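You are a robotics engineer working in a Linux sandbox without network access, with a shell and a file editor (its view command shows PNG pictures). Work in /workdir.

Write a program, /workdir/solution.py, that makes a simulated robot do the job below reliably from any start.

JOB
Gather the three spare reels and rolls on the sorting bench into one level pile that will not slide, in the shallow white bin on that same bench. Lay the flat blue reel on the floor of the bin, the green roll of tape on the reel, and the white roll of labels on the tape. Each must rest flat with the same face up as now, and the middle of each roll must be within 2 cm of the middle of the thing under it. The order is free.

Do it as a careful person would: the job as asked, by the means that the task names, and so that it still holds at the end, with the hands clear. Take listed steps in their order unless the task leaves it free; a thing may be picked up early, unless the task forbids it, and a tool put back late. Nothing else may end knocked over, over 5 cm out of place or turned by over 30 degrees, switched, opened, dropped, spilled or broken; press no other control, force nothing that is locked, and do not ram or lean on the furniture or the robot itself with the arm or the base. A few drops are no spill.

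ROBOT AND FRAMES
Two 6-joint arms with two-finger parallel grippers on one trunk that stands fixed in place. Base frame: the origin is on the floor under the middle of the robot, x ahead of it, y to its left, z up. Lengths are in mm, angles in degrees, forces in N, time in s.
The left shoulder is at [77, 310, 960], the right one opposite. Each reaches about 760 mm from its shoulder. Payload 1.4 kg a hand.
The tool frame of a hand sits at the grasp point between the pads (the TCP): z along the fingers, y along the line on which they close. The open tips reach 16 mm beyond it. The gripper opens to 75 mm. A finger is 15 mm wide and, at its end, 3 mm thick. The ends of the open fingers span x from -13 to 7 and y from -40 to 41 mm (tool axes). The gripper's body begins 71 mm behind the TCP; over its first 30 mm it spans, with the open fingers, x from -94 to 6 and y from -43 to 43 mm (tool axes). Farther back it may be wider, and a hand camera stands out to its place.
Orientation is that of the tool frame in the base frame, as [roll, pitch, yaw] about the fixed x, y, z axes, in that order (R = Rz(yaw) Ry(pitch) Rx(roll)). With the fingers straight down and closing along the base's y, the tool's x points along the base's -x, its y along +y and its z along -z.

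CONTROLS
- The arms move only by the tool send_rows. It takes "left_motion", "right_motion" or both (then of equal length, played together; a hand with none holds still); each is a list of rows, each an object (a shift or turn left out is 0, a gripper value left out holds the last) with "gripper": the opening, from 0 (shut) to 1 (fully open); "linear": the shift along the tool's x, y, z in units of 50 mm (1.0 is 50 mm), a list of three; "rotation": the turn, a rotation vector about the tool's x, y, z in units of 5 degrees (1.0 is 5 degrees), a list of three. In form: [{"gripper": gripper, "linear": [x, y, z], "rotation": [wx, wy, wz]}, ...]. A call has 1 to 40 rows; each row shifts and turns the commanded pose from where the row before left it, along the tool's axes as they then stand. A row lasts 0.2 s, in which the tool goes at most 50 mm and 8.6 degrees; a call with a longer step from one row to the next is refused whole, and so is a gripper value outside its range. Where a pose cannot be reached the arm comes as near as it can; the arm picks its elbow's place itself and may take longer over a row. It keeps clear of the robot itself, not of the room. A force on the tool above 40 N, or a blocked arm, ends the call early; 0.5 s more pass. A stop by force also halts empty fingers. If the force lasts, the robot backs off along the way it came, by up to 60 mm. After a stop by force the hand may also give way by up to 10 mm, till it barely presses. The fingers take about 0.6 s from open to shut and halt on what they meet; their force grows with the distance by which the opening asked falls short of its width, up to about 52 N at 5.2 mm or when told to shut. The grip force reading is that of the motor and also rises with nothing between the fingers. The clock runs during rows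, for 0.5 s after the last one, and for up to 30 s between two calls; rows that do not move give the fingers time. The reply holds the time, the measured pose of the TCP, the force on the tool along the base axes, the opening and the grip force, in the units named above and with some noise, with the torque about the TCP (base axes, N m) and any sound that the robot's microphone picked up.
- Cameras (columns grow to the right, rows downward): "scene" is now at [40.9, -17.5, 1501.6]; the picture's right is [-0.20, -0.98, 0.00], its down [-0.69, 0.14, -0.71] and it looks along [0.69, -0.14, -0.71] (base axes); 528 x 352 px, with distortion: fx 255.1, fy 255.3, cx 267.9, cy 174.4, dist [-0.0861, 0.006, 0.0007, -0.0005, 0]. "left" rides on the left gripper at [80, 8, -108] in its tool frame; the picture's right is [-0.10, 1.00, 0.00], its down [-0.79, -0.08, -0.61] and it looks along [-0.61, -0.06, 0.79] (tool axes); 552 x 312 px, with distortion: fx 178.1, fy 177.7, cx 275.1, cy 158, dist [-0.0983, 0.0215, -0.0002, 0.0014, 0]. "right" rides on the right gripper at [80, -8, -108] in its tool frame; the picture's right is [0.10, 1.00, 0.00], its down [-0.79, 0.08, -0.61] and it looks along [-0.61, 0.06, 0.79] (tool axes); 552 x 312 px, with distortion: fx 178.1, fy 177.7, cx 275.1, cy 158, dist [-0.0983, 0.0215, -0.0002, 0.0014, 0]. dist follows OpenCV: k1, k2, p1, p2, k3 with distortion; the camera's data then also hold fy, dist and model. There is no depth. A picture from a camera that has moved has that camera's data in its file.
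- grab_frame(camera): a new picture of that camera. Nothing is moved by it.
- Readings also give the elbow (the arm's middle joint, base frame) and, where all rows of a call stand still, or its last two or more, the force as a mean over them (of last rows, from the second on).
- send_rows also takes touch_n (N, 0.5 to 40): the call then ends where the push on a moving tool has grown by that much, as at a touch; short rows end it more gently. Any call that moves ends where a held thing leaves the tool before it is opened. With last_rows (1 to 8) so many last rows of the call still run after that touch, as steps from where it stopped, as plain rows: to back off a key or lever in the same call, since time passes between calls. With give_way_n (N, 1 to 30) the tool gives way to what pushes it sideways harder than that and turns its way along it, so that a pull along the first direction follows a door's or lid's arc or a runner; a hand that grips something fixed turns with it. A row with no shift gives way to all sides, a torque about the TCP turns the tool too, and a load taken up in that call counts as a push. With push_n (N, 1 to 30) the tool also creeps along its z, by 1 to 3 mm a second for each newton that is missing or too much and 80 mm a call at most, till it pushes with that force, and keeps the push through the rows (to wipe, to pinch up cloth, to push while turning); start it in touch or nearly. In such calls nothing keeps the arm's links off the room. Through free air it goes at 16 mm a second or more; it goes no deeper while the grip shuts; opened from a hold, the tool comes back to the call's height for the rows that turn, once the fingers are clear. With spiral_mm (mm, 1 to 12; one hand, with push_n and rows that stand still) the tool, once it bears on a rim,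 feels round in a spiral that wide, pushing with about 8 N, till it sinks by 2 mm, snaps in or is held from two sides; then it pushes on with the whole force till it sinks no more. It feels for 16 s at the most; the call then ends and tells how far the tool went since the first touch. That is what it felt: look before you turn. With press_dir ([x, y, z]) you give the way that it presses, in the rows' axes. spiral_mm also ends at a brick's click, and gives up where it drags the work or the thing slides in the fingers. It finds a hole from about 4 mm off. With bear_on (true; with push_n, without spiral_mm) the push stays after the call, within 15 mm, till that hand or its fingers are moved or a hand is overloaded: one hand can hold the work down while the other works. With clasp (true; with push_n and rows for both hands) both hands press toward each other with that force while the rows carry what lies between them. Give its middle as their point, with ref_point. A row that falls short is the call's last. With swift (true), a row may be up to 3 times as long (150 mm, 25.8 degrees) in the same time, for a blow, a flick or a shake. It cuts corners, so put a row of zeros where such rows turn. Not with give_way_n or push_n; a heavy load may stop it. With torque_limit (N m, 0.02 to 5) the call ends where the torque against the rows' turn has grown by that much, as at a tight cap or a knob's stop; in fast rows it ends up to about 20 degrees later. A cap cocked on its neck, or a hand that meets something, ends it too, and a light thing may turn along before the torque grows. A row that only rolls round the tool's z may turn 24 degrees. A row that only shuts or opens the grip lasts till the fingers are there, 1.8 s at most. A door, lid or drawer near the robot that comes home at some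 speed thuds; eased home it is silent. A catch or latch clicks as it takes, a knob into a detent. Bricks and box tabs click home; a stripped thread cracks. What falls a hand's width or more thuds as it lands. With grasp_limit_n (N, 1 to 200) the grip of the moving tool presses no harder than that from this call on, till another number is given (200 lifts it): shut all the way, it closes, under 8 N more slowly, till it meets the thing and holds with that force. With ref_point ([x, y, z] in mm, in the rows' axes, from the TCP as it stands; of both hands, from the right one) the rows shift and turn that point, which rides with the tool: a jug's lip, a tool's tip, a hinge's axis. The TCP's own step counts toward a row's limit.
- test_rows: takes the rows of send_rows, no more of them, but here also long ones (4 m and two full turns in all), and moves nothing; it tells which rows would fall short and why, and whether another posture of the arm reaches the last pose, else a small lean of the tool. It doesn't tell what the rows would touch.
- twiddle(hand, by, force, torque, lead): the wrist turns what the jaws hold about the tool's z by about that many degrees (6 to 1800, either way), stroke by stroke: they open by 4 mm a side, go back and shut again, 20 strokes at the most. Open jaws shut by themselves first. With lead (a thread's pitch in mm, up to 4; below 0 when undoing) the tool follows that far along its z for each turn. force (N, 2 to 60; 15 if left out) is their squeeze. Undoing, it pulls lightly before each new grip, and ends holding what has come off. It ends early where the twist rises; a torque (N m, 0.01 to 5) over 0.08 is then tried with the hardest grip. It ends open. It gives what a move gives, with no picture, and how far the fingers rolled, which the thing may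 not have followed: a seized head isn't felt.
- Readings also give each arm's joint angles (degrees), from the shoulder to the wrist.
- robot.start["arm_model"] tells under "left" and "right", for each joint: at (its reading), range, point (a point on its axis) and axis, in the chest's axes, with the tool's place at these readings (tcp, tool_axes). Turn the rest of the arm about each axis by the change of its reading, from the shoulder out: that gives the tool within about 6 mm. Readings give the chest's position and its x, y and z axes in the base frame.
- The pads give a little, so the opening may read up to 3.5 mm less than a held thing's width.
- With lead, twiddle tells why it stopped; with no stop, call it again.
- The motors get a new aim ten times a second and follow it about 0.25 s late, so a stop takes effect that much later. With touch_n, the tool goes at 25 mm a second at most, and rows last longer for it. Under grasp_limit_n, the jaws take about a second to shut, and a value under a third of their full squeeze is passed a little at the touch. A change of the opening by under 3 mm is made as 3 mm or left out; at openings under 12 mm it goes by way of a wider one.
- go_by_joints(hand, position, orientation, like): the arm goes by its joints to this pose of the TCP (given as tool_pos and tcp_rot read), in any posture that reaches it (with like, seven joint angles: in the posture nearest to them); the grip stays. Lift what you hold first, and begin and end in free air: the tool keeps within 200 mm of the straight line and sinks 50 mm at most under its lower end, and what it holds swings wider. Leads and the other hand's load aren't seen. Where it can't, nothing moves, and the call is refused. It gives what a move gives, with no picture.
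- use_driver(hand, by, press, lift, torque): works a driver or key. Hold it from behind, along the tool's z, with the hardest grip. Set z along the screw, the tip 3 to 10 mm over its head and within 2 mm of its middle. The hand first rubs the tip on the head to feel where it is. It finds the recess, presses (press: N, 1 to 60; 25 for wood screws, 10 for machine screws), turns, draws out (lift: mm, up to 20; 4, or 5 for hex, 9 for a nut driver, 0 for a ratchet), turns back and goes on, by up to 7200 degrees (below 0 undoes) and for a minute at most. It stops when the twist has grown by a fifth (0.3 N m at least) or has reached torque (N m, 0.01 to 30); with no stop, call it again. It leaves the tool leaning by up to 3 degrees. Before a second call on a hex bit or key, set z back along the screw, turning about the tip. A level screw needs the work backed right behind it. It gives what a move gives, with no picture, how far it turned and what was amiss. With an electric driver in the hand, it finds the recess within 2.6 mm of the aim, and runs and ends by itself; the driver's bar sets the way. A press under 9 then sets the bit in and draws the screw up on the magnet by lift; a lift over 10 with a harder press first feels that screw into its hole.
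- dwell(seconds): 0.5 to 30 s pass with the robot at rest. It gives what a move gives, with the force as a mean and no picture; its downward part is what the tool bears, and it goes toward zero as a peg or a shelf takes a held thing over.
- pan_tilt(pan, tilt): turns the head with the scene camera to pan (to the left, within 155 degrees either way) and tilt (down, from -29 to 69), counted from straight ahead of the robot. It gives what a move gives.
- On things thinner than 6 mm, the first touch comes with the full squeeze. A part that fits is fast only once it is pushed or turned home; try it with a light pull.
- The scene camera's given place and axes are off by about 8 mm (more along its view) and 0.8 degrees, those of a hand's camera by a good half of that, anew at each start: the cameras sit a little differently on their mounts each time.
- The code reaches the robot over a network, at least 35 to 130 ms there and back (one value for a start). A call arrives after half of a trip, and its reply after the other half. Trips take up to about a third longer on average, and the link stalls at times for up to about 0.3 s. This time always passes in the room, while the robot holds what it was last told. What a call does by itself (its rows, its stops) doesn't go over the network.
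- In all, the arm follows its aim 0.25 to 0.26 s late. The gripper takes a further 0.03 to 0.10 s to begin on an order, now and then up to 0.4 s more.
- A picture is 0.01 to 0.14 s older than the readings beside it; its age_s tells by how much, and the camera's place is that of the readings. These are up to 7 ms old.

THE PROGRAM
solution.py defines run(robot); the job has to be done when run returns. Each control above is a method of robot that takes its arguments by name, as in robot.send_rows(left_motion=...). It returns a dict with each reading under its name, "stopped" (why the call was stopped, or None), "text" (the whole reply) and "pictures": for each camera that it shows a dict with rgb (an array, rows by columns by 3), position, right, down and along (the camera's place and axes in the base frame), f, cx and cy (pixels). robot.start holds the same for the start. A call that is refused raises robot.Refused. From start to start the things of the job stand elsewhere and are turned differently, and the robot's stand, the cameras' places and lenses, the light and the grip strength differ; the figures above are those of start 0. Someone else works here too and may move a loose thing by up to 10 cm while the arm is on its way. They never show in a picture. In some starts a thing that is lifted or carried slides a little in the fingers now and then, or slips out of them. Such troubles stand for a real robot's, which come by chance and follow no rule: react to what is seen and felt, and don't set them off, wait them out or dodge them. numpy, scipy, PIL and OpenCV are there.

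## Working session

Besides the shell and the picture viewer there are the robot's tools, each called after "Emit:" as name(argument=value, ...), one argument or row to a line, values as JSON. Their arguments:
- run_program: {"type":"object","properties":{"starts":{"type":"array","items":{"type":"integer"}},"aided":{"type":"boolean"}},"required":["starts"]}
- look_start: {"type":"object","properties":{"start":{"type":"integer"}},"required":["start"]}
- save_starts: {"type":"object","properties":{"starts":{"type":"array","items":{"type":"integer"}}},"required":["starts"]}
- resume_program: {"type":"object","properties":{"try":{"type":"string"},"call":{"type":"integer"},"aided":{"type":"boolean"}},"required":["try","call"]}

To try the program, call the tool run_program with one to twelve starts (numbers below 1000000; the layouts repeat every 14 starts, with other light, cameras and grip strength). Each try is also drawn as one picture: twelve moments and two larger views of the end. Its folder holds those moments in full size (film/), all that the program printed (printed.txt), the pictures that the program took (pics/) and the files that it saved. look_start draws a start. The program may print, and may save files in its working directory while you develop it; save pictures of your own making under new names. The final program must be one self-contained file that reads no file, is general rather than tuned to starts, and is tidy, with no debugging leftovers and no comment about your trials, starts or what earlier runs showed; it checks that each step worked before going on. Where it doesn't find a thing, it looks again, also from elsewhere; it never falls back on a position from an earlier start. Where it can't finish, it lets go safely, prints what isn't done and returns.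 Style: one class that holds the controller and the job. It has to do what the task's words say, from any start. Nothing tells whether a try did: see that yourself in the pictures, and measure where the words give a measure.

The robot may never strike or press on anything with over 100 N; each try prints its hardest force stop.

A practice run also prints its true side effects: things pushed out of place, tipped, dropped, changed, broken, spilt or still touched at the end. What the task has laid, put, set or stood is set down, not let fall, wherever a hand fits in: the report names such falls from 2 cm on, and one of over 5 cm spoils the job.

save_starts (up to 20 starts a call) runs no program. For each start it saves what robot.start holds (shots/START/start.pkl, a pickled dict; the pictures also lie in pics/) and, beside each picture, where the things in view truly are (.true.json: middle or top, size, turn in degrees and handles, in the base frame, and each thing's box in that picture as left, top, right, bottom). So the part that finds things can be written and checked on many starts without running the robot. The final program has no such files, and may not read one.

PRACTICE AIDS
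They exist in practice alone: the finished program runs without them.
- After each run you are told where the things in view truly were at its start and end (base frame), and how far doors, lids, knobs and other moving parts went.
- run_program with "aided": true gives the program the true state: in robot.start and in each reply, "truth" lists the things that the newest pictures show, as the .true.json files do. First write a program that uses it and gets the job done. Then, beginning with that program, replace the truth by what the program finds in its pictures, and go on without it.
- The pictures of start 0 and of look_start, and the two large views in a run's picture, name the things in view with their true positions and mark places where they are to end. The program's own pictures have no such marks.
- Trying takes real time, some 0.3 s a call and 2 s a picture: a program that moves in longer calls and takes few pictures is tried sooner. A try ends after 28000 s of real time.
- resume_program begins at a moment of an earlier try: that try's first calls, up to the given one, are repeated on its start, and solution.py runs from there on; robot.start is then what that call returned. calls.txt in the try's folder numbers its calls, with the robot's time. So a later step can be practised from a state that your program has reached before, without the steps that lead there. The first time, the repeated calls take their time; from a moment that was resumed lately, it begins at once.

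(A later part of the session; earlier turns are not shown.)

View /tmp/h.png

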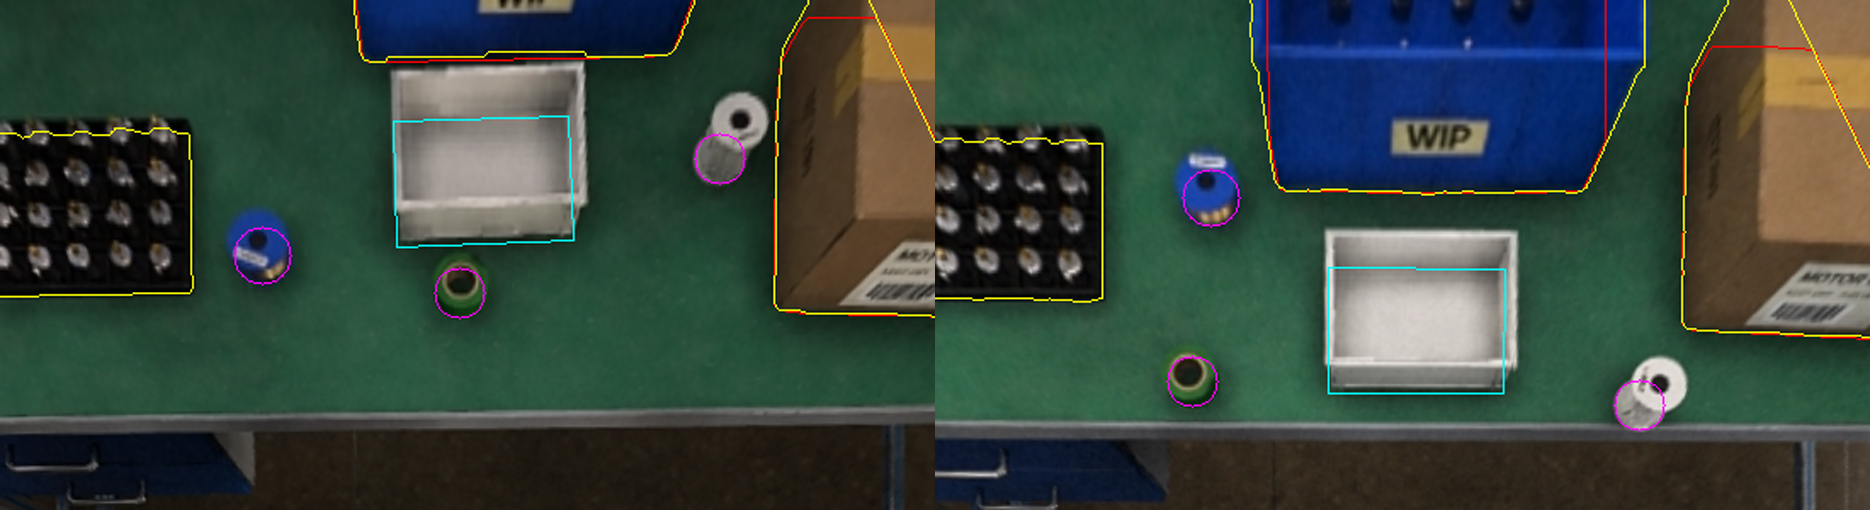

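```bash
cd /workdir && cat dev/build.sh && wc -l dev/part1.py dev/part2.py dev/tail.py && cat dev/part1.py
```

```text
#!/bin/bash
cd /workdir
if [ "$1" = final ]; then cat dev/part1.py dev/part2.py > solution.py; else cat dev/part1.py dev/part2.py dev/tail.py > solution.py; fi
cat dev/part1.py dev/part2.py > dev/sol.py
python3 -c "import ast;ast.parse(open('solution.py').read())"
  475 dev/part1.py
  484 dev/part2.py
   75 dev/tail.py
 1034 total
"""Pile the blue reel, the green tape and the white label roll in the white bin.

The head camera maps the bench. Every grasp and every set-down is then steered by the
hand's own camera, which is first calibrated on the fingers that it sees.
Lengths are in mm, angles in degrees.
"""
from functools import partial
from itertools import product
from types import SimpleNamespace

import cv2
import numpy as np
from scipy.spatial.transform import Rotation

UP = np.array([0.0, 0.0, 1.0])
BENCH = 820.0
TALL, LOW = 135.0, 45.0
MAP_LOW, MAP_HIGH, MAP_STEP = np.array([200.0, -700.0]), np.array([950.0, 700.0]), 2.0

# grip: how far below the top the fingertips reach. run_up: how far short of the thing the fingers come down.
# face: the radii between which the top has the thing's colour. rings: inner edges of coloured rings on the top.
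# likeness: the least quality of a fit from afar.
THINGS = {
    "reel": SimpleNamespace(name="blue reel", radius=35.0, height=22.0, waist=None, grip=17.5, run_up=22.0,
                            colour="blue", foot_colour="blue", face=(14, 30), rings=[(10.4, "blue")], likeness=0.4),
    "tape": SimpleNamespace(name="green tape", radius=31.0, height=19.0, waist=31.0, grip=14.5, run_up=8.0,
                            colour="lime", foot_colour="green", face=(23, 28), rings=[(20.5, "lime"), (16.6, "cream")],
                            likeness=0.35),
    "labels": SimpleNamespace(name="white label roll", radius=30.0, height=45.0, waist=26.0, grip=21.0, run_up=8.0,
                              colour="white", foot_colour="white", face=(14, 26), rings=[(10.4, "white")], likeness=0.6),
}
ORDER = ("reel", "tape", "labels")
BIN = SimpleNamespace(half=np.array([103.5, 73.5]), height=50.0, lip=4.5, wall=7.0, floor=3.0)

ARM_AXIS = {"left": np.array([60.0, 300.0]), "right": np.array([60.0, -300.0])}
SIDE = {"left": 1.0, "right": -1.0}
OTHER = {"left": "right", "right": "left"}
OPENING = 75.0
PINCH, TIP = np.array([0.0, 0.0, 12.0]), np.array([7.0, 0.0, 16.0])
EASY_STRETCH, FULL_STRETCH = 496.0, 506.0
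HEAD_SPREAD, HAND_SPREAD = [10, 10, 1, 0.5, 0.5, 0.1], [15, 15, 12, 5, 5, 0.1]
SQUEEZE = 25.0
MOST_STEPS = 24
TILTS = range(15, 51, 5)
SWINGS = sorted(range(-105, 106, 15), key=abs)


# ---------------------------------------------------------------- geometry

def unit(vector):
    return vector / np.linalg.norm(vector, axis=-1, keepdims=True)


def turn(vector):
    """Rotation matrix of a rotation vector in degrees."""
    return Rotation.from_rotvec(vector, degrees=True).as_matrix()


def turn_between(start, end):
    """The smallest rotation that takes one direction to another."""
    return Rotation.align_vectors([end], [start])[0].as_matrix()


def angle_between(a, b):
    return float(np.degrees(np.arccos(np.clip(unit(a) @ unit(b), -1, 1))))


def ahead(heading):
    return np.array([np.cos(np.radians(heading)), np.sin(np.radians(heading)), 0.0])


def attitude(heading, tilt):
    """Tool axes that close level, with the fingers tilted from straight down toward a heading."""
    return turn(heading * UP) @ turn([0, -tilt, 0]) @ np.diag([-1.0, 1.0, -1.0])


def heading_frame(axes):
    """The level directions along and across a tool's heading, and up, as rows."""
    return np.array([np.cross(axes[:, 1], UP), axes[:, 1], UP])


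def to_polar(hand, point):
    """Bearing, distance and height of a point about an arm's first joint."""
    x, y = point[:2] - ARM_AXIS[hand]
    return np.array([np.degrees(np.arctan2(y, x)), np.hypot(x, y), point[2]])


def from_polar(hand, bearing, distance, height):
    return np.append(ARM_AXIS[hand], height) + distance * ahead(bearing)


def stretch(hand, position, axes):
    """How far the wrist is from the shoulder in a pose; infinite where the wrist cannot bend to it."""
    upper, fore, elbow_offset = 264.0, 252.3, 13.8
    bearing, distance, height = to_polar(hand, position - 166.4 * axes[:, 2] - 44.0 * axes[:, 0])
    link = unit(np.array([axes[:, 2] @ ahead(bearing), axes[2, 2]]))
    wrist = np.array([distance - 20.0, height - 960.0]) - 74.0 * link
    span = np.linalg.norm(wrist)
    if not 150 < span < upper + fore:
        return np.inf
    fore_slope = np.arctan2(wrist[1], wrist[0]) - np.arccos((fore**2 + span**2 - upper**2) / (2 * fore * span))
    bend = np.degrees(fore_slope - np.arctan2(link[1], link[0])) - elbow_offset
    return span if abs(bend) < 78 else np.inf


def sweep(hand, start, end, step):
    """Poses from one (position, axes) to another, swung about the arm's first joint."""
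    a, b = to_polar(hand, start[0]), to_polar(hand, end[0])
    first, last = turn(-a[0] * UP) @ start[1], turn(-b[0] * UP) @ end[1]
    twist = Rotation.from_matrix(first.T @ last).as_rotvec(degrees=True)
    length = np.linalg.norm((b - a) * [np.radians(max(a[1], b[1])), 1, 1])
    count = int(np.ceil(max(length / step, (np.linalg.norm(twist) + abs(b[0] - a[0])) / 6, 1e-3)))
    poses = []
    for part in np.arange(1, count + 1) / count:
        polar = a + part * (b - a)
        poses.append((from_polar(hand, *polar), turn(polar[0] * UP) @ first @ turn(part * twist)))
    return poses


def finger_points(gap, side):
    """Points on one finger's inner and outer faces, in the tool frame."""
    sections = ((16, 3), (4, 5), (-12, 8), (-26, 13), (-45, 19), (-65, 25))
    return np.array([(x, side * (gap / 2 + y), z) for z, thick in sections for y in (0, thick)
                     for x in np.linspace(7, 0.74 * (z - 13) - 7, 3)])


def hand_points(gap):
    """Points on the fingers, the gripper's body and its camera, in the tool frame."""
    body = [(x, y, z) for x in (6, -44, -94) for y in (-45, -15, 15, 45) for z in (-71, -101)]
    wrist = [(-44 + 35 * x, 35 * y, z) for x, y, _ in map(ahead, range(0, 360, 60)) for z in (-140, -190)]
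    stalk = [(x, y, -112) for x in (25, 45, 65) for y in (-12, 12)]
    camera = [(x, y, z) for x, z in ((70, -114), (90, -100), (103, -118)) for y in (-20, 0, 20)]
    return np.vstack([finger_points(gap, 1), finger_points(gap, -1), body, wrist, stalk, camera])


def rim_points(kind):
    """Points round a thing's top and foot, from the middle of its top."""
    thing = THINGS[kind]
    return np.array([thing.radius * ahead(angle) - z * UP for angle in range(0, 360, 30) for z in (0, thing.height)])


def grasp_position(kind, top, axes):
    """Where the TCP stands to pinch a thing's sides, with the tips clear of what it rests on."""
    tips_below_pinch = (axes @ (PINCH - TIP))[2]
    return top + (tips_below_pinch - THINGS[kind].grip) * UP - axes @ PINCH


def touch_position(kind, top, axes):
    """Where the TCP stands to press the shut fingertips on a thing's top, as near as it can be without tipping it."""
    thing = THINGS[kind]
    return top - (thing.radius - 0.65 * thing.height) * unit(axes[:, 2] * [1, 1, 0]) - axes @ TIP


def apart(a, b):
    """Level distance between points."""
    return np.linalg.norm((a - b)[..., :2], axis=-1)


# ---------------------------------------------------------------- pictures

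def ramp(value, zero, one):
    return np.clip((value - zero) / (one - zero), 0, 1).astype(np.float32)


def make_view(picture):
    """A picture with its camera and with colour maps, taken relative to the bench's green mat."""
    rgb = picture["rgb"].astype(np.float32)
    soft = cv2.GaussianBlur(rgb, (0, 0), 0.8)
    log = np.log(soft + 10)
    tones = np.dstack([log[..., 0] - log[..., 1], log[..., 2] - log[..., 1], log[..., 1]])
    red, blue, _ = np.moveaxis(tones, -1, 0)
    mat = (red < -0.35) & (-0.6 < blue) & (blue < -0.08) & (blue > red + 0.1)
    red, blue, light = np.moveaxis(tones - (np.median(tones[mat], 0) if mat.sum() > 500 else [-0.6, -0.26, 4.7]), -1, 0)
    maps = {
        "mat": ramp(red, 0.35, 0.2) * ramp(np.abs(blue), 0.3, 0.18) * ramp(light, -1.0, -0.75),
        "blue": ramp(blue - 0.5 * red, 0.4, 0.9),
        "lime": ramp(0.7 * red - 1.3 * blue, 0.12, 0.26) * ramp(red, 0.45, 0.2),
        "white": ramp(red, 0.2, 0.4) * ramp(np.abs(blue - 0.26), 0.42, 0.25) * ramp(light, -0.3, 0.15)
        * ramp(red - blue, 0.72, 0.55),
        "cream": ramp(red, 0.25, 0.55) * ramp(blue, 0.25, 0.1) * ramp(light, -1.1, -0.4),
        "card": ramp(red - blue, 0.6, 0.8) * ramp(red, 0.5, 0.7),
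        "black": ramp(light, -0.25, -0.6) * ramp(blue, 0.9, 0.6),
        "bright": soft.mean(-1),
    }
    maps["green"] = 0.6 * ramp(red, 0.35, 0.2) * ramp(blue, 0.45, 0.2) + 0.4 * maps["lime"]
    return SimpleNamespace(rgb=rgb, maps=maps, shown=np.ones(rgb.shape[:2], np.float32),
                           origin=np.array(picture["position"], float),
                           axes=np.array([picture["right"], picture["down"], picture["along"]], float),
                           focal=np.array([picture["f"], picture.get("fy", picture["f"])]),
                           middle=np.array([picture["cx"], picture["cy"]]), dist=picture.get("dist", np.zeros(5)))


def project(view, points):
    local = (points - view.origin) @ view.axes.T
    depth = np.maximum(local[..., 2], 1.0)
    x, y = local[..., 0] / depth, local[..., 1] / depth
    k1, k2, p1, p2, k3 = view.dist
    r2 = np.minimum(x * x + y * y, 5.0)
    gain = 1 + r2 * (k1 + r2 * (k2 + r2 * k3))
    bent = np.stack([x * gain + 2 * p1 * x * y + p2 * (r2 + 2 * x * x),
                     y * gain + 2 * p2 * x * y + p1 * (r2 + 2 * y * y)], -1)
    return np.clip(bent * view.focal + view.middle, -2000, 2000)


def sample(image, pixels):
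    pixels = pixels.astype(np.float32)
    return cv2.remap(image, pixels[..., 0], pixels[..., 1], cv2.INTER_LINEAR)


def hide(view, points):
    """Mark the part of the picture that a body in front of the camera covers."""
    hull = cv2.convexHull(np.round(project(view, points)).astype(np.int32))
    cv2.fillConvexPoly(view.shown, hull, 0)
    cv2.polylines(view.shown, [hull], True, 0, 4)


def level_grid(low, high, height, step=MAP_STEP):
    x, y = np.meshgrid(np.arange(low[0], high[0], step), np.arange(low[1], high[1], step), indexing="ij")
    return np.dstack([x, y, np.full_like(x, height)])


def mean_under(image, mask):
    return cv2.filter2D(image, -1, mask.astype(np.float32) / mask.sum())


def peaks(points, scores, spacing, count):
    """The best-scored points, some distance apart."""
    found = []
    while len(found) < count and len(points):
        found.append(points[scores.argmax()])
        far = np.linalg.norm(points - found[-1], axis=1) > spacing
        points, scores = points[far], scores[far]
    return found


def spot_round(view, kind, low, high, top, count):
    """The likeliest middles of a thing's top face at a given height."""
    thing, border = THINGS[kind], 24
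    grid = level_grid(low - border * MAP_STEP, high + border * MAP_STEP, top)
    pixels = project(view, grid)
    colour, bright = sample(view.maps[thing.colour], pixels), sample(view.maps["bright"], pixels)
    radius = np.hypot(*np.mgrid[-border:border + 1, -border:border + 1]) * MAP_STEP
    face = mean_under(colour, (radius >= thing.face[0]) & (radius <= thing.face[1]))
    beyond = mean_under(colour, np.abs(radius - thing.radius - 9) < 3)
    hub = mean_under(bright, radius < 6) / (mean_under(bright, (radius > 14) & (radius < 26)) + 1)
    hollow = np.maximum(ramp(hub, 0.95, 0.6), ramp(mean_under(colour, radius < 8), 0.6, 0.2))
    score = ramp(face, 0.3, 0.8) * hollow * (1 - 0.7 * beyond)
    likely = np.pad(score[border:-border, border:-border] > 0.1, border)
    return peaks(grid[likely], score[likely], 25.0, count)


def spot_bin(view, middle, leeway, yaws):
    """The likeliest middle and yaw of the white bin's rim, from its silhouette near a guessed middle."""
    step, border = 4.0, 60
    grid = level_grid(middle - leeway - border * step, middle + leeway + border * step, middle[2], step)
    pixels = project(view, grid)
    contrast = sample((view.maps["white"] - 0.5) * view.shown, pixels)
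    eye = view.origin - middle
    best = (-1.0, None, None)
    for yaw in yaws:
        rim = bin_corners(BIN.half, 0.0) @ turn(yaw * UP).T
        foot = bin_corners(BIN.half - BIN.lip, -BIN.height) @ turn(yaw * UP).T
        foot = eye + (foot - eye) * eye[2] / (eye[2] + BIN.height)
        hull = cv2.convexHull(np.round(np.vstack([rim, foot])[:, 1::-1] / step + border).astype(np.int32))
        shape = cv2.fillConvexPoly(np.zeros((2 * border + 1,) * 2, np.uint8), hull, 1)
        band = np.ones((9, 9), np.uint8)
        score = mean_under(contrast, shape - cv2.erode(shape, band)) - mean_under(contrast, cv2.dilate(shape, band) - shape)
        score = score[border:-border, border:-border]
        cell = np.unravel_index(score.argmax(), score.shape)
        if score[cell] > best[0]:
            best = (score[cell], grid[border:-border, border:-border][cell], yaw)
    return best[1:]


def bin_corners(half, z):
    return np.array([[x * half[0], y * half[1], z] for x, y in ((1, 1), (1, -1), (-1, -1), (-1, 1))])


def round_outline(kind, eye):
    """The edges of a thing that an eye in the thing's frame sees: (points, along, outward, colour)."""
    thing = THINGS[kind]
    facing, distance = np.arctan2(eye[1], eye[0]), np.hypot(eye[0], eye[1])
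    limit = np.arccos(min(thing.radius / distance, 0.9))
    near, far = np.linspace(0.15 - limit, limit - 0.15, 16), np.linspace(limit, 2 * np.pi - limit, 26)

    def arc(radius, z, angles, rise, colour=thing.colour, sign=1):
        out = np.column_stack([np.cos(facing + angles), np.sin(facing + angles), 0 * angles])
        return radius * out + z * UP, np.cross(UP, out), sign * out + rise * UP, colour

    edges = [arc(thing.radius, 0, far if eye[2] > 0 else near, 1),
             arc(thing.radius, -thing.height, near if eye[2] > -thing.height else far, -1, thing.foot_colour)]
    if thing.waist is None:
        edges.append(arc(thing.radius, -1.5, near, -1))
    elif distance > 0.5 * eye[2] + thing.radius:
        for sign in (1, -1):
            out = ahead(np.degrees(facing + sign * np.arccos(thing.waist / distance)))
            points = thing.waist * out - np.linspace(0.35, 0.65, 4)[:, None] * thing.height * UP
            edges.append((points, np.tile(UP, (4, 1)), np.tile(out, (4, 1)), thing.colour))
    if eye[2] > 0.25 * distance:
        edges += [arc(radius, 0, np.linspace(0, 2 * np.pi, 20, endpoint=False), 0, colour, -1)
                  for radius, colour in thing.rings]
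    return edges


def bin_outline(eye):
    """The bin's silhouette: the foot of the walls that face the eye and the rim of the others."""
    edges = []
    for axis, sign in ((0, 1), (0, -1), (1, 1), (1, -1)):
        out, along = sign * np.eye(3)[axis], np.eye(3)[1 - axis]
        foot_shows = (eye @ out - BIN.half[axis]) * BIN.height > BIN.lip * eye[2]
        half, z = (BIN.half - BIN.lip, -BIN.height) if foot_shows else (BIN.half, 0.0)
        points = half[axis] * out + z * UP + np.linspace(-0.9, 0.9, 20)[:, None] * half[1 - axis] * along
        edges.append((points, np.tile(along, (20, 1)), np.tile(out, (20, 1)), "white"))
    return edges


def finger_outline(gap, _eye):
    """The inner and outer edges of both fingers as the hand's camera sees them, in the tool frame."""
    z = np.linspace(10, -24, 14)
    inner = np.column_stack([np.interp(z, [-26, -2, 13], [-35.5, -19.8, -6.9]), 0 * z + gap / 2 + 0.4, z])
    outer = np.column_stack([0 * z + 6.5, gap / 2 + np.interp(z, [-24, -12, 10], [12.2, 7.4, 3.5]), z])
    edges = []
    for side in (1, -1):
        for line, out in ((inner, -side), (outer, side)):
            points = line * [1, side, 1]
            edges.append((points, unit(np.gradient(points, axis=0)), np.tile([0.0, out, 0.0], (len(z), 1)), "black"))
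    return edges


def find_edges(view, pixels, normals, colour, width):
    """How far along each normal an edge lies that has the colour inside it, and how sure that is (0 to 1)."""
    steps = np.arange(-width - 2, width + 2.01, 0.5)
    probes = pixels[:, None] + steps[:, None] * normals[:, None]
    aside = normals[:, None, ::-1] * [1, -1]
    rgb = sum(sample(view.rgb, probes + k * aside) for k in (-1, 0, 1)) / 3
    slope = np.linalg.norm(rgb[:, 4:] - rgb[:, :-4], axis=-1)
    slope = (slope[:, :-2] + 2 * slope[:, 1:-1] + slope[:, 2:]) / 4
    before, at, after = slope[:, :-2], slope[:, 1:-1], slope[:, 2:]
    member = sample(view.maps[colour], probes)
    inside, drop, steps = member[:, :-8], member[:, :-8] - member[:, 8:], steps[4:-4]
    sure = np.where(drop > 0.25, 1.0, 0.5 * (inside > 0.5) * (at > 12)) * (at > 7) * (at >= np.maximum(before, after))
    score = sure * np.sqrt(at) * (0.3 + drop) * np.exp(-0.5 * (steps / width) ** 2)
    best = (np.arange(len(pixels)), score.argmax(1))
    fraction = 0.25 * (before - after)[best] / np.minimum((before - 2 * at + after)[best], -1e-6)
    return steps[best[1]] + np.clip(fraction, -0.25, 0.25), sure[best]


def fit_outline(view, outline, centre, axes, spread, slack=8.0):
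    """Fit a body's pose to the picture's edges.

    spread is the doubt in the given pose (three shifts, three turns) and slack how far off, in mm,
    an edge is looked for. The result's quality is the share of the outline that lies on an edge.
    """
    state, prior = np.zeros(6), np.diag(1 / np.square(spread, dtype=float))
    size = np.array(view.rgb.shape[1::-1])
    widest = slack * view.focal[0] / np.linalg.norm(centre - view.origin)

    def pixels_of(points, at):
        return project(view, centre + at[:3] + points @ (turn(at[3:]) @ axes).T)

    for width in (max(widest, 3), max(0.6 * widest, 2.5), max(0.3 * widest, 2.5), 2, 2):
        edges = outline((view.origin - centre - state[:3]) @ turn(state[3:]) @ axes)
        points, along, outward = (np.vstack([edge[i] for edge in edges]) for i in range(3))
        colours = np.concatenate([[edge[3]] * len(edge[0]) for edge in edges])
        pixels = pixels_of(points, state)
        normals = unit((pixels_of(points + 0.2 * along, state) - pixels)[:, ::-1] * [1, -1] + 1e-9)
        normals *= np.where(np.sum(normals * (pixels_of(points + 0.2 * outward, state) - pixels), 1) < 0, -1, 1)[:, None]
        offsets, found = np.zeros((2, len(points)))
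        for colour in set(colours):
            rows = colours == colour
            offsets[rows], found[rows] = find_edges(view, pixels[rows], normals[rows], colour, width)
        shown = np.all((pixels > 5) & (pixels < size - 6), 1) & (sample(view.shown, pixels[None])[0] > 0.5)
        found *= shown & np.all((pixels > width + 3) & (pixels < size - width - 4), 1)
        slopes = np.column_stack([np.sum((pixels_of(points, state + 0.1 * nudge) - pixels) * normals, 1) / 0.1
                                  for nudge in np.eye(6)])
        change = np.zeros(6)
        for scale in np.maximum(0.5, width * 0.7 ** np.arange(7)):
            weights = 2 * found / (1 + ((offsets - slopes @ change) / scale) ** 2) ** 2
            stiffness = slopes.T @ (slopes * weights[:, None]) + prior
            change = np.linalg.solve(stiffness, slopes.T @ (weights * offsets) - prior @ state)
        state = state + change
    good = found * (np.abs(offsets - slopes @ change) < 1.0)
    return SimpleNamespace(centre=centre + state[:3], axes=turn(state[3:]) @ axes, quality=good.sum() / max(shown.sum(), 0.6 * len(good)),
                           doubt=np.sqrt(np.diag(np.linalg.inv(stiffness))), pixels=pixels, good=good)


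def scan_outline(view, edges, points, count):
    """Those of many points where an unturned outline lies best on the picture's edges."""
    support = np.zeros(len(points))
    for line, _, outward, colour in edges:
        pixels = project(view, points[:, None] + line[::2])
        across = 2 * unit(project(view, points.mean(0) + line[::2] + outward[::2]) - project(view, points.mean(0) + line[::2]))
        inside, outside = (sample(view.maps[colour], pixels + way) for way in (-across, across))
        contrast = np.linalg.norm(sample(view.rgb, pixels - across) - sample(view.rgb, pixels + across), axis=-1)
        support += np.sum(sample(view.shown, pixels) * (inside - outside + inside * ramp(contrast, 8, 40)), 1)
    return peaks(points, support, 7.0, count)


def find_near(view, kind, top, leeway):
    """The best fit of a thing that lies about flat, within some distance of an expected top."""
    outline = partial(round_outline, kind)
    rays = level_grid(top - leeway, top + leeway, top[2], 2.5).reshape(-1, 3) - view.origin
    points = np.vstack([view.origin + rays * (1 + rise / rays[0, 2]) for rise in range(-15, 16, 5)])
    fits = [fit_outline(view, outline, point, np.eye(3), HAND_SPREAD, 3.0)
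            for point in scan_outline(view, outline(view.origin - top), points, 4)]
    return max(fits, key=lambda fit: fit.quality - angle_between(fit.axes[:, 2], UP) / 100)


def find_far(view, kind, low, high, height, spread):
    """Good fits of a thing whose top is at a given height, anywhere in a level window."""
    outline = partial(round_outline, kind)
    fits = [fit_outline(view, outline, point, np.eye(3), spread) for point in spot_round(view, kind, low, high, height, 5)]
    fits = [fit_outline(view, outline, fit.centre, fit.axes, spread, 4.0) for fit in fits]
    return [fit for fit in fits if fit.quality > THINGS[kind].likeness]


def find_bin(view):
    """The pose of the white bin's rim in a view of the whole bench, or None."""
    grid = level_grid(MAP_LOW, MAP_HIGH, BENCH + BIN.height, 4.0)
    white = cv2.blur(sample(view.maps["white"], project(view, grid)), (33, 33))
    middle, yaw = spot_bin(view, grid[np.unravel_index(white.argmax(), white.shape)], 130.0, range(0, 180, 5))
    fit = fit_outline(view, bin_outline, middle, turn(yaw * UP), [15, 15, 3, 0.3, 0.3, 4], 10.0)
    return fit if fit.quality > 0.45 else None


def find_fingers(view, gap):
    """Fit the open fingers in a view that is given in the tool frame."""
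    points, _, outward = (np.vstack([edge[i] for edge in finger_outline(gap, None)]) for i in range(3))
    shifts = np.mgrid[-12:13:2, -12:13:2, -16:17:4].reshape(3, -1).T.astype(float)
    inside, outside = (sample(view.maps["black"], project(view, points + way * outward + shifts[:, None]))
                       for way in (-1.5, 1.5))
    shift = shifts[(inside - outside).mean(1).argmax()]
    return fit_outline(view, partial(finger_outline, gap), shift, np.eye(3), [6, 6, 8, 0.01, 0.01, 0.01], 3.0)


def bin_points(pose):
    """The corners of the bin's rim and foot."""
    return pose.centre + np.vstack([bin_corners(BIN.half, 0.0), bin_corners(BIN.half, -BIN.height)]) @ pose.axes.T


def beyond_rim(pose, points):
    """Level distance of points outside the bin's outer edge, negative within it."""
    excess = np.abs((points - pose.centre) @ pose.axes)[..., :2] - BIN.half
    return np.linalg.norm(np.maximum(excess, 0), axis=-1) + np.minimum(excess.max(-1), 0)


def map_fixtures(view):
    """Distance maps of the bench's edge and of the tall and low things on it, but for what the view hides."""
    def seen(image, height):
        return sample(image, project(view, level_grid(MAP_LOW, MAP_HIGH, BENCH + height))) > 0.5

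    def tidy(mask, size):
        return cv2.morphologyEx(mask.astype(np.uint8), cv2.MORPH_OPEN, np.ones((size, size), np.uint8))

    def distance_to(mask):
        return cv2.distanceTransform((mask == 0).astype(np.uint8), cv2.DIST_L2, 5) * MAP_STEP

    def filled(mask):
        for contour in cv2.findContours(mask, cv2.RETR_EXTERNAL, cv2.CHAIN_APPROX_SIMPLE)[0]:
            cv2.fillConvexPoly(mask, cv2.convexHull(contour), 1)
        return mask

    mat = tidy(seen(view.maps["mat"], 0), 15)
    bench = cv2.fillConvexPoly(np.zeros_like(mat), cv2.convexHull(cv2.findNonZero(mat)), 1)
    covered = 1 - view.maps["mat"]
    boxes = cv2.morphologyEx(np.maximum(view.maps["blue"], view.maps["card"]), cv2.MORPH_CLOSE, np.ones((9, 9), np.uint8))
    tall = filled(tidy(bench & seen(covered * view.shown, 0) & seen(boxes, 50) & seen(boxes, 100), 9))
    low = tidy(bench & seen(covered * view.shown, 0) & seen(covered * view.shown, 15), 7)
    return SimpleNamespace(edge=distance_to(bench == 0), tall=distance_to(tall), low=distance_to(low))


def map_cells(points):
    """Indices of points in the maps of the bench."""
    cells = np.round((np.clip(points[..., :2], MAP_LOW, MAP_HIGH - MAP_STEP) - MAP_LOW) / MAP_STEP).astype(int)
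    return cells[..., 0], cells[..., 1]
```

```bash
cd /workdir && cat dev/part2.py | head -420
```

```text
class Piler:
    """The controller and the job.

    Places on the bench are kept in the head camera's frame; drift[hand] turns them into that hand's frame.
    A step that fails raises RuntimeError, after which the bench is surveyed anew.
    """

    def __init__(self, robot):
        self.robot = robot
        self.reading = robot.start
        self.sag = {hand: np.eye(3) for hand in SIDE}
        self.mount = {hand: np.zeros(3) for hand in SIDE}
        self.drift = {hand: np.zeros(3) for hand in SIDE}
        self.fixtures = None
        self.bin = None
        self.tops = {}
        self.pile = []
        self.load = None

    # ------------------------------------------------------------ moving

    def read_axes(self, hand):
        return Rotation.from_euler("xyz", self.reading[hand + "_tcp_rot"], degrees=True).as_matrix()

    def pose(self, hand):
        """The TCP's position and the tool's true axes."""
        return np.array(self.reading[hand + "_tool_pos"]), self.read_axes(hand) @ self.sag[hand]

    def within_reach(self, hand, position, axes):
        """The pose, drawn toward the arm as far as is needed to reach it with a bent elbow."""
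        bearing, distance, height = to_polar(hand, position)
        for nearer in np.arange(distance, 200, -4.0):
            point = from_polar(hand, bearing, nearer, height)
            if stretch(hand, point, axes @ self.sag[hand].T) < EASY_STRETCH:
                return point, axes
        return position, axes

    def gap(self, hand):
        return self.reading[hand + "_finger_gap"]

    def send(self, hand, rows, **options):
        self.reading = self.robot.send_rows(**{hand + "_motion": rows}, **options)
        if self.load and self.gap(self.load.hand) < 2 * THINGS[self.load.kind].radius - 16:
            kind, self.load = self.load.kind, None
            raise RuntimeError(f"the {THINGS[kind].name} slipped out of the fingers")
        if self.reading["stopped"]:
            raise RuntimeError(f"the {hand} arm was stopped: {self.reading['stopped']}")

    def move(self, hand, *goals, step=30.0):
        """Go through poses. The rows start from the measured pose, so each move takes out the last one's error."""
        rows, (position, axes), sag = [], self.pose(hand), self.sag[hand]
        for goal in goals:
            for next_position, next_axes in sweep(hand, (position, axes), goal, step):
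                rotation = Rotation.from_matrix(sag @ axes.T @ next_axes @ sag.T).as_rotvec(degrees=True)
                rows.append({"linear": (sag @ axes.T @ (next_position - position) / 50).tolist(),
                             "rotation": (rotation / 5).tolist()})
                position, axes = next_position, next_axes
        rows.append({"linear": [0, 0, 0]})
        for first in range(0, len(rows), 40):
            self.send(hand, rows[first:first + 40])

    def settle(self, hand, position, axes, tolerance, step=15.0):
        """Move until the pose reads within a tolerance along, across and above the tool's heading."""
        for _ in range(5):
            self.move(hand, (position, axes), step=step)
            if np.all(np.abs(heading_frame(axes) @ (self.pose(hand)[0] - position)) <= tolerance):
                return

    def rise(self, hand, height):
        """Go up till the TCP reads about as high as asked."""
        position, axes = self.pose(hand)
        for _ in range(4):
            if self.pose(hand)[0][2] < height - 6:
                self.move(hand, self.within_reach(hand, np.append(position[:2], height), axes), step=20.0)

    def lower(self, hand, position, axes, enough):
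        """Sink toward a pose till the hand is held up, with the command deep enough below it. Returns how high it rests."""
        self.settle(hand, position + 16 * UP, axes, (3.5, 3.5, 7))
        height, press, sinking = self.pose(hand)[0][2] - position[2], 0.0, False
        while height > -30 and press < (enough if sinking and height < 10 else max(enough, 14)):
            self.move(hand, (self.pose(hand)[0] - 5 * UP, self.pose(hand)[1]))
            sunk = position[2] + height - self.pose(hand)[0][2]
            height -= sunk
            press, sinking = (press + 5 - sunk, sinking) if sunk < 1.5 else (0.0, True)
        if press > enough + 4:
            self.move(hand, (self.pose(hand)[0] + (press - enough) * UP, self.pose(hand)[1]))
        return height

    def travel(self, hand, position, axes):
        """Go up, across and down, no higher than it takes to clear everything on the way."""
        start, start_axes = self.pose(hand)
        body = hand_points(OPENING)
        if self.load:
            body = np.vstack([body, self.load.centre + rim_points(self.load.kind) @ self.load.axes.T])
        for height in np.arange(min(start[2], position[2]), 1080, 8.0):
            first, last = (self.within_reach(hand, np.append(point[:2], max(point[2], height)), frame)
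                           for point, frame in ((start, start_axes), (position, axes)))
            way = [first] + sweep(hand, first, last, 15.0)
            points = np.vstack([point - self.drift[hand] + body @ frame.T for point, frame in way])
            if points[:, 2].min() > BENCH + 24 and self.clearance(points, self.tops) > 22:
                break
        self.rise(hand, first[0][2])
        self.move(hand, last, self.within_reach(hand, position, axes), step=25.0 if self.load else 40.0)

    def open(self, hand):
        self.load = None
        self.send(hand, [{"gripper": 1.0}, {}])

    def park(self, hand):
        """Take a hand up and aside, out of the head camera's view."""
        bearing = 70 * SIDE[hand]
        goal = from_polar(hand, bearing, 270.0, 1040.0)
        if np.linalg.norm(self.pose(hand)[0] - goal) > 30:
            self.rise(hand, 1010.0)
            self.move(hand, (goal, attitude(bearing, 20)), step=40.0)

    # ------------------------------------------------------------ seeing

    def hand_view(self, hand, calibrate=False):
        """A hand's picture, placed by the fingers in it and by the tool's true axes."""
        view = make_view(self.robot.grab_frame(camera=hand)["pictures"][hand])
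        position, axes = self.pose(hand)
        as_read = self.read_axes(hand)
        view.origin, view.axes = (view.origin - position) @ as_read, view.axes @ as_read
        if calibrate:
            fingers = find_fingers(view, self.gap(hand))
            if fingers.quality > 0.6:
                self.mount[hand] = -fingers.centre
        view.origin = view.origin + self.mount[hand]
        for side in (1, -1):
            hide(view, finger_points(self.gap(hand), side))
        view.origin, view.axes = position + axes @ view.origin, view.axes @ axes.T
        return view

    def level_by(self, hand, fit):
        """Learn the arm's sag from something that lies level, and return where that then is."""
        position, axes = self.pose(hand)
        righting = turn_between(fit.axes[:, 2], UP)
        self.sag[hand] = self.read_axes(hand).T @ righting @ axes
        return position + righting @ (fit.centre - position)

    def sight(self, hand, view, kind, top, leeway):
        """Find a thing that lies flat about an expected top, in the hand's frame."""
        fit = find_near(view, kind, top, leeway)
        if fit.quality < 0.45:
            raise RuntimeError(f"the {THINGS[kind].name} is not where it was")
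        if angle_between(fit.axes[:, 2], UP) > 9:
            raise RuntimeError(f"the {THINGS[kind].name} does not lie flat")
        return self.level_by(hand, fit)

    def track(self, hand, kind, top):
        """Measure again, from close by, a thing that was just sighted."""
        fit = fit_outline(self.hand_view(hand), partial(round_outline, kind), top, np.eye(3), [4, 4, 4, 1, 1, 0.1], 6.0)
        if fit.quality < 0.3:
            raise RuntimeError(f"the {THINGS[kind].name} has moved")
        return self.level_by(hand, fit)

    def measure_load(self, view):
        """Find how the held thing sits in the fingers now, and mark what it hides."""
        load = self.load
        position, axes = self.pose(load.hand)
        fit = fit_outline(view, partial(round_outline, load.kind), position + axes @ load.centre, axes @ load.axes,
                          [5, 5, 5, 6, 6, 0.1], 10.0)
        if fit.quality > 0.4:
            load.centre, load.axes = (fit.centre - position) @ axes, axes.T @ fit.axes
        hide(view, position + (load.centre + rim_points(load.kind) @ load.axes.T) @ axes.T)

    def sight_bin(self, hand, view):
        """The middle of the bin's floor in the hand's frame."""
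        yaw = np.degrees(np.arctan2(self.bin.axes[1, 0], self.bin.axes[0, 0]))
        middle = np.append(self.bin.centre[:2], BENCH + BIN.height) + self.drift[hand]
        guesses = [(middle, yaw), spot_bin(view, middle, 40.0, yaw + np.array([-4, 0, 4]))]
        fits = [fit_outline(view, bin_outline, point, turn(angle * UP), [15, 15, 6, 1.5, 1.5, 4], 14.0)
                for point, angle in guesses]
        fit = max(fits, key=lambda fit: fit.quality - apart(fit.centre, middle) / 200)
        if fit.quality < 0.45:
            raise RuntimeError("the white bin is not where it was")
        return fit.centre + (BIN.floor - BIN.height) * UP

    def survey(self):
        """Find the bin, the pile, the loose things and whatever else stands on the bench."""
        for pan, tilt in ((0, 52), (20, 48), (-20, 56)):
            self.reading = self.robot.pan_tilt(pan=pan, tilt=tilt)
            view = make_view(self.robot.grab_frame(camera="scene")["pictures"]["scene"])
            found = find_bin(view)
            if found:
                self.take_stock(view, found)
                if len(self.tops) == len(ORDER):
                    return
        if self.bin is None:
            raise RuntimeError("the white bin is not to be seen")

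    def take_stock(self, view, found):
        """Note all that a view of the head shows, in which the bin was found."""
        self.tops = {kind: self.tops[kind] + (found.centre - self.bin.centre) * [1, 1, 0] for kind in self.pile}
        self.bin = found
        while self.pile and not self.shows_pile(view):
            del self.tops[self.pile.pop()]
        for kind in ORDER[len(self.pile):]:
            self.locate(view, kind, HEAD_SPREAD)
        hide(view, bin_points(self.bin))
        for kind, top in self.tops.items():
            hide(view, top + rim_points(kind))
        self.fixtures = map_fixtures(view)

    def shows_pile(self, view):
        """Whether the pile's top, or something that covers it, is still in its place."""
        top = self.tops[self.pile[-1]]
        return any(find_far(view, kind, top - 25, top + 25, top[2] + THINGS[kind].height * (kind != self.pile[-1]), HEAD_SPREAD)
                   for kind in ORDER[len(self.pile) - 1:])

    def locate(self, view, kind, spread):
        """Note where a loose thing lies: on the pile, on the bin's floor or on the bench."""
        goal = self.goal(kind)
        fits = find_far(view, kind, goal - 30, goal + 30, goal[2], spread)
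        fits = fits or find_far(view, kind, MAP_LOW, MAP_HIGH, BENCH + THINGS[kind].height, spread)
        if fits:
            self.tops[kind] = self.resting(kind, max(fits, key=lambda fit: fit.quality).centre)

    def search(self, kind):
        """Look with the hands' cameras for a thing that the head does not see."""
        for hand, inward in product(SIDE, (0, 25, 50)):
            bearing = -SIDE[hand] * inward
            self.park(OTHER[hand])
            self.travel(hand, from_polar(hand, bearing, 430.0, 1010.0), attitude(bearing, 15))
            self.locate(self.hand_view(hand, calibrate=True), kind, HAND_SPREAD)
            if kind in self.tops:
                return
        raise RuntimeError(f"the {THINGS[kind].name} is not to be seen")

    # ------------------------------------------------------------ planning

    def in_bin(self, point):
        return beyond_rim(self.bin, point) < 0

    def resting(self, kind, point):
        """The top of a thing that stands at a point: on the pile, on the bin's floor or on the bench."""
        if self.pile and apart(point, self.tops[self.pile[-1]]) < 35:
            return np.append(point[:2], self.tops[self.pile[-1]][2] + THINGS[kind].height)
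        return np.append(point[:2], BENCH + THINGS[kind].height + BIN.floor * self.in_bin(point))

    def clearance(self, points, tops):
        """Least distance from points to the fixtures, the bin's walls and the given things."""
        cells = map_cells(points)
        solids = [(self.fixtures.tall[cells], BENCH + TALL), (self.fixtures.low[cells], BENCH + LOW),
                  (np.abs(beyond_rim(self.bin, points) + BIN.wall / 2) - BIN.wall / 2, BENCH + BIN.height)]
        solids += [(apart(points, top) - THINGS[kind].radius, top[2]) for kind, top in tops.items()]
        return min(np.hypot(np.maximum(beside, 0), np.maximum(points[:, 2] - height, 0)).min()
                   for beside, height in solids)

    def neighbours(self, kind, top):
        """The other things that rise above the foot of one."""
        foot = top[2] - THINGS[kind].height
        return {other: at for other, at in self.tops.items() if other != kind and at[2] > foot + 8}

    def grasps(self, kind, top):
        """The cheapest way to hold a thing at a place for each hand and tilt: {(hand, tilt): (cost, heading)}."""
        body, others, best = hand_points(OPENING), self.neighbours(kind, top), {}
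        rise = max(BENCH + BIN.height + 20 + THINGS[kind].height - top[2], 20) if self.in_bin(top) else 0
        for hand, tilt, swing in product(SIDE, TILTS, SWINGS):
            cost = 0.5 * (tilt / 15) ** 2 + (swing / 30) ** 2
            if cost >= best.get((hand, tilt), (np.inf,))[0]:
                continue
            heading = to_polar(hand, top + self.drift[hand])[0] + swing
            axes, back = attitude(heading, tilt), -THINGS[kind].run_up * ahead(heading)
            position = grasp_position(kind, top, axes)
            span = max(stretch(hand, position + self.drift[hand] + shift, axes @ self.sag[hand].T)
                       for shift in (0, 0.5 * back + rise * UP))
            if span > FULL_STRETCH:
                continue
            room = self.clearance(np.vstack([position + shift + body @ axes.T for shift in (0, back)]), others)
            cost += (max(22 - room, 0) / 4) ** 2 + (max(span - EASY_STRETCH + 8, 0) / 7) ** 2
            if room > 4 and cost < best.get((hand, tilt), (np.inf,))[0]:
                best[hand, tilt] = (cost, heading)
        return best

    def free_spots(self, kind):
        """Places on the bench, between the arms, where a thing can be put down for a while."""
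        grid = level_grid((360, -240), (620, 260), BENCH + THINGS[kind].height, 40.0).reshape(-1, 3)
        return [top for top in grid if self.fixtures.edge[map_cells(top)] > 70 and not self.in_bin(top)
                and self.clearance(top + rim_points(kind), self.neighbours(kind, top)) > 30]

    def drags(self, kind):
        """Ways to draw a thing over the bench with a fingertip, toward the hand, to where it can be grasped."""
        top, plans = self.tops[kind], []
        others = self.neighbours(kind, top)
        for hand, swing, length in product(SIDE, SWINGS[:7], (70, 110)):
            heading = to_polar(hand, top + self.drift[hand])[0] + swing
            track = np.linspace(0, -length, 6)[:, None, None] * ahead(heading)
            end = top + track[-1, 0]
            if self.fixtures.edge[map_cells(end)] < 50 or self.clearance(np.vstack(top + track + rim_points(kind)), others) < 5:
                continue
            for tilt in range(25, 56, 5):
                axes = attitude(heading, tilt)
                position = touch_position(kind, top, axes)
                span = stretch(hand, position + self.drift[hand], axes @ self.sag[hand].T)
                room = self.clearance(np.vstack(position + track + hand_points(0.0) @ axes.T), others)
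                if span < FULL_STRETCH and room > 5:
                    cost = (tilt / 25) ** 2 + (swing / 30) ** 2 + (max(22 - room, 0) / 4) ** 2 + (max(span - 480, 0) / 7) ** 2
                    plans.append(SimpleNamespace(cost=cost, hand=hand, tilt=tilt, take=heading, top=end, drag=True))
        onward = {tuple(plan.top): None for plan in plans}
        for end in onward:
            onward[end] = min((cost for cost, _ in self.grasps(kind, np.array(end)).values()), default=100.0)
        for plan in plans:
            plan.cost += onward[tuple(plan.top)]
        return plans

    def goal(self, kind):
        """Where a thing's top is to be in the pile."""
        return self.resting(kind, self.tops[self.pile[-1]] if self.pile else self.bin.centre)

    def plan(self, kind):
        """The next carry: straight to the pile, or first to a spot from where it gets there more easily."""
        def carries(source, target, top, further=0.0):
            return [SimpleNamespace(cost=source[key][0] + target[key][0] + further, hand=key[0], tilt=key[1],
                                    take=source[key][1], put=target[key][1], top=top, last=not further, drag=False)
                    for key in source if key in target]

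        here, there = self.grasps(kind, self.tops[kind]), self.grasps(kind, self.goal(kind))
        plans = carries(here, there, self.goal(kind))
        if min((plan.cost for plan in plans), default=np.inf) > 12:
            for top in self.free_spots(kind):
                between = self.grasps(kind, top)
                onward = [plan.cost for plan in carries(between, there, top)]
                if onward:
                    plans += carries(here, between, top, min(onward) + 4 + apart(top, self.tops[kind]) / 200)
        plans = plans or self.drags(kind)
        if not plans:
            raise RuntimeError(f"the {THINGS[kind].name} cannot be reached")
        return min(plans, key=lambda plan: plan.cost)

    # ------------------------------------------------------------ handling

    def look_from_above(self, hand, kind, top, heading, tilt):
        """Go to where the hand's camera sees a thing whole, and measure it in the hand's frame."""
        axes = attitude(heading, tilt)
        self.travel(hand, grasp_position(kind, top, axes) + 90 * UP - tilt * ahead(heading), axes)
        return self.sight(hand, self.hand_view(hand, calibrate=True), kind, top, 45.0)

    def approach(self, kind):
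        """Plan a carry and look at the thing with the hand that is to take it."""
        plan = self.plan(kind)
        for _ in range(3):
            hand = plan.hand
            self.park(OTHER[hand])
            top = self.look_from_above(hand, kind, self.tops[kind] + self.drift[hand], plan.take, plan.tilt)
            if apart(top, self.tops[kind]) < 30:
                self.drift[hand] = top - self.tops[kind]
            else:
                self.tops[kind] = self.resting(kind, top - self.drift[hand])
            plan = self.plan(kind)
            if plan.hand == hand:
                return plan, top
        raise RuntimeError(f"neither hand gets at the {THINGS[kind].name}")

    def hover(self, hand, kind, top, position, axes):
        """Go close above a thing, make sure that it is still there, and measure it again."""
        self.travel(hand, position, axes)
        found = self.sight(hand, self.hand_view(hand), kind, top, 25.0)
        if apart(found, top) > 15:
            raise RuntimeError(f"the {THINGS[kind].name} has moved")
        return found

    def drag(self, kind, plan, top):
        """Press the shut fingertips on a thing and draw it toward the arm."""
        hand, axes = plan.hand, attitude(plan.take, plan.tilt)
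        top = self.hover(hand, kind, top, touch_position(kind, top, axes) + 40 * UP, axes)
        self.send(hand, [{"gripper": 0.0}, {}], grasp_limit_n=SQUEEZE)
        if abs(self.lower(hand, touch_position(kind, top, axes), axes, 16.0)) > 14:
            raise RuntimeError(f"the fingers missed the {THINGS[kind].name}")
        position, axes = self.pose(hand)
        self.move(hand, (position + plan.top - self.tops[kind], axes), step=8.0)
        self.rise(hand, position[2] + 40)
        self.open(hand)
        top = self.look_from_above(hand, kind, plan.top + self.drift[hand], plan.take, plan.tilt)
        self.tops[kind] = self.resting(kind, top - self.drift[hand])

    def pick(self, kind, plan, top):
        """Come down short of a thing, slide the fingers forward round it and close them."""
        hand, axes, back = plan.hand, attitude(plan.take, plan.tilt), -THINGS[kind].run_up * ahead(plan.take)
        top = self.hover(hand, kind, top, grasp_position(kind, top, axes) + back + 45 * UP, axes)
        for offset, tolerance in ((back + 25 * UP, (6, 2.5, 8)), (back, (5, 1.0, 3)), (0, (3.5, 1.5, 3))):
            for _ in range(3):
                self.settle(hand, grasp_position(kind, top, axes) + offset, axes, tolerance)
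                top = self.track(hand, kind, top)
                error = heading_frame(axes) @ (grasp_position(kind, top, axes) + offset - self.pose(hand)[0])
                if np.all(np.abs(error) < 1.4 * np.array(tolerance)):
                    break
        self.send(hand, [{"gripper": 0.0}, {}], grasp_limit_n=SQUEEZE)
        if not -12 < self.gap(hand) - 2 * THINGS[kind].radius < 2:
            raise RuntimeError(f"the fingers did not close on the {THINGS[kind].name}")
        position, axes = self.pose(hand)
        self.load = SimpleNamespace(kind=kind, hand=hand, origin=top, heading=plan.take, tilt=plan.tilt,
                                    centre=(top - position) @ axes * [1, 0, 1], axes=axes.T)
        del self.tops[kind]

    def load_pose(self, top, heading):
        """The pose that brings the held thing level, with its top at a point."""
        axes = attitude(heading, self.load.tilt)
        lean = Rotation.from_matrix(turn_between(axes @ self.load.axes[:, 2], UP)).as_rotvec(degrees=True)
        axes = turn(lean * min(1, 8 / max(np.linalg.norm(lean), 1e-6))) @ axes
        return top - axes @ self.load.centre, axes

    def set_down(self, top, heading, anyhow=False):
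        """Lower the held thing till it rests with its top at about a point, and let go."""
        hand = self.load.hand
        position, axes = self.load_pose(top, heading)
        self.move(hand, self.within_reach(hand, np.append(position[:2], self.pose(hand)[0][2]), axes))
        if abs(self.lower(hand, position, axes, 3.0)) > 14 and not anyhow:
            raise RuntimeError(f"the {THINGS[self.load.kind].name} did not come to rest at the right height")
        self.open(hand)
        self.rise(hand, self.pose(hand)[0][2] + 35)

    def carry(self, kind, plan, top):
        """Take a thing to the pile, or to a spot on its way there, and check how it lies."""
        hand, rise = plan.hand, THINGS[kind].height * UP
        self.pick(kind, plan, top)
        target = plan.top + self.drift[hand]
```

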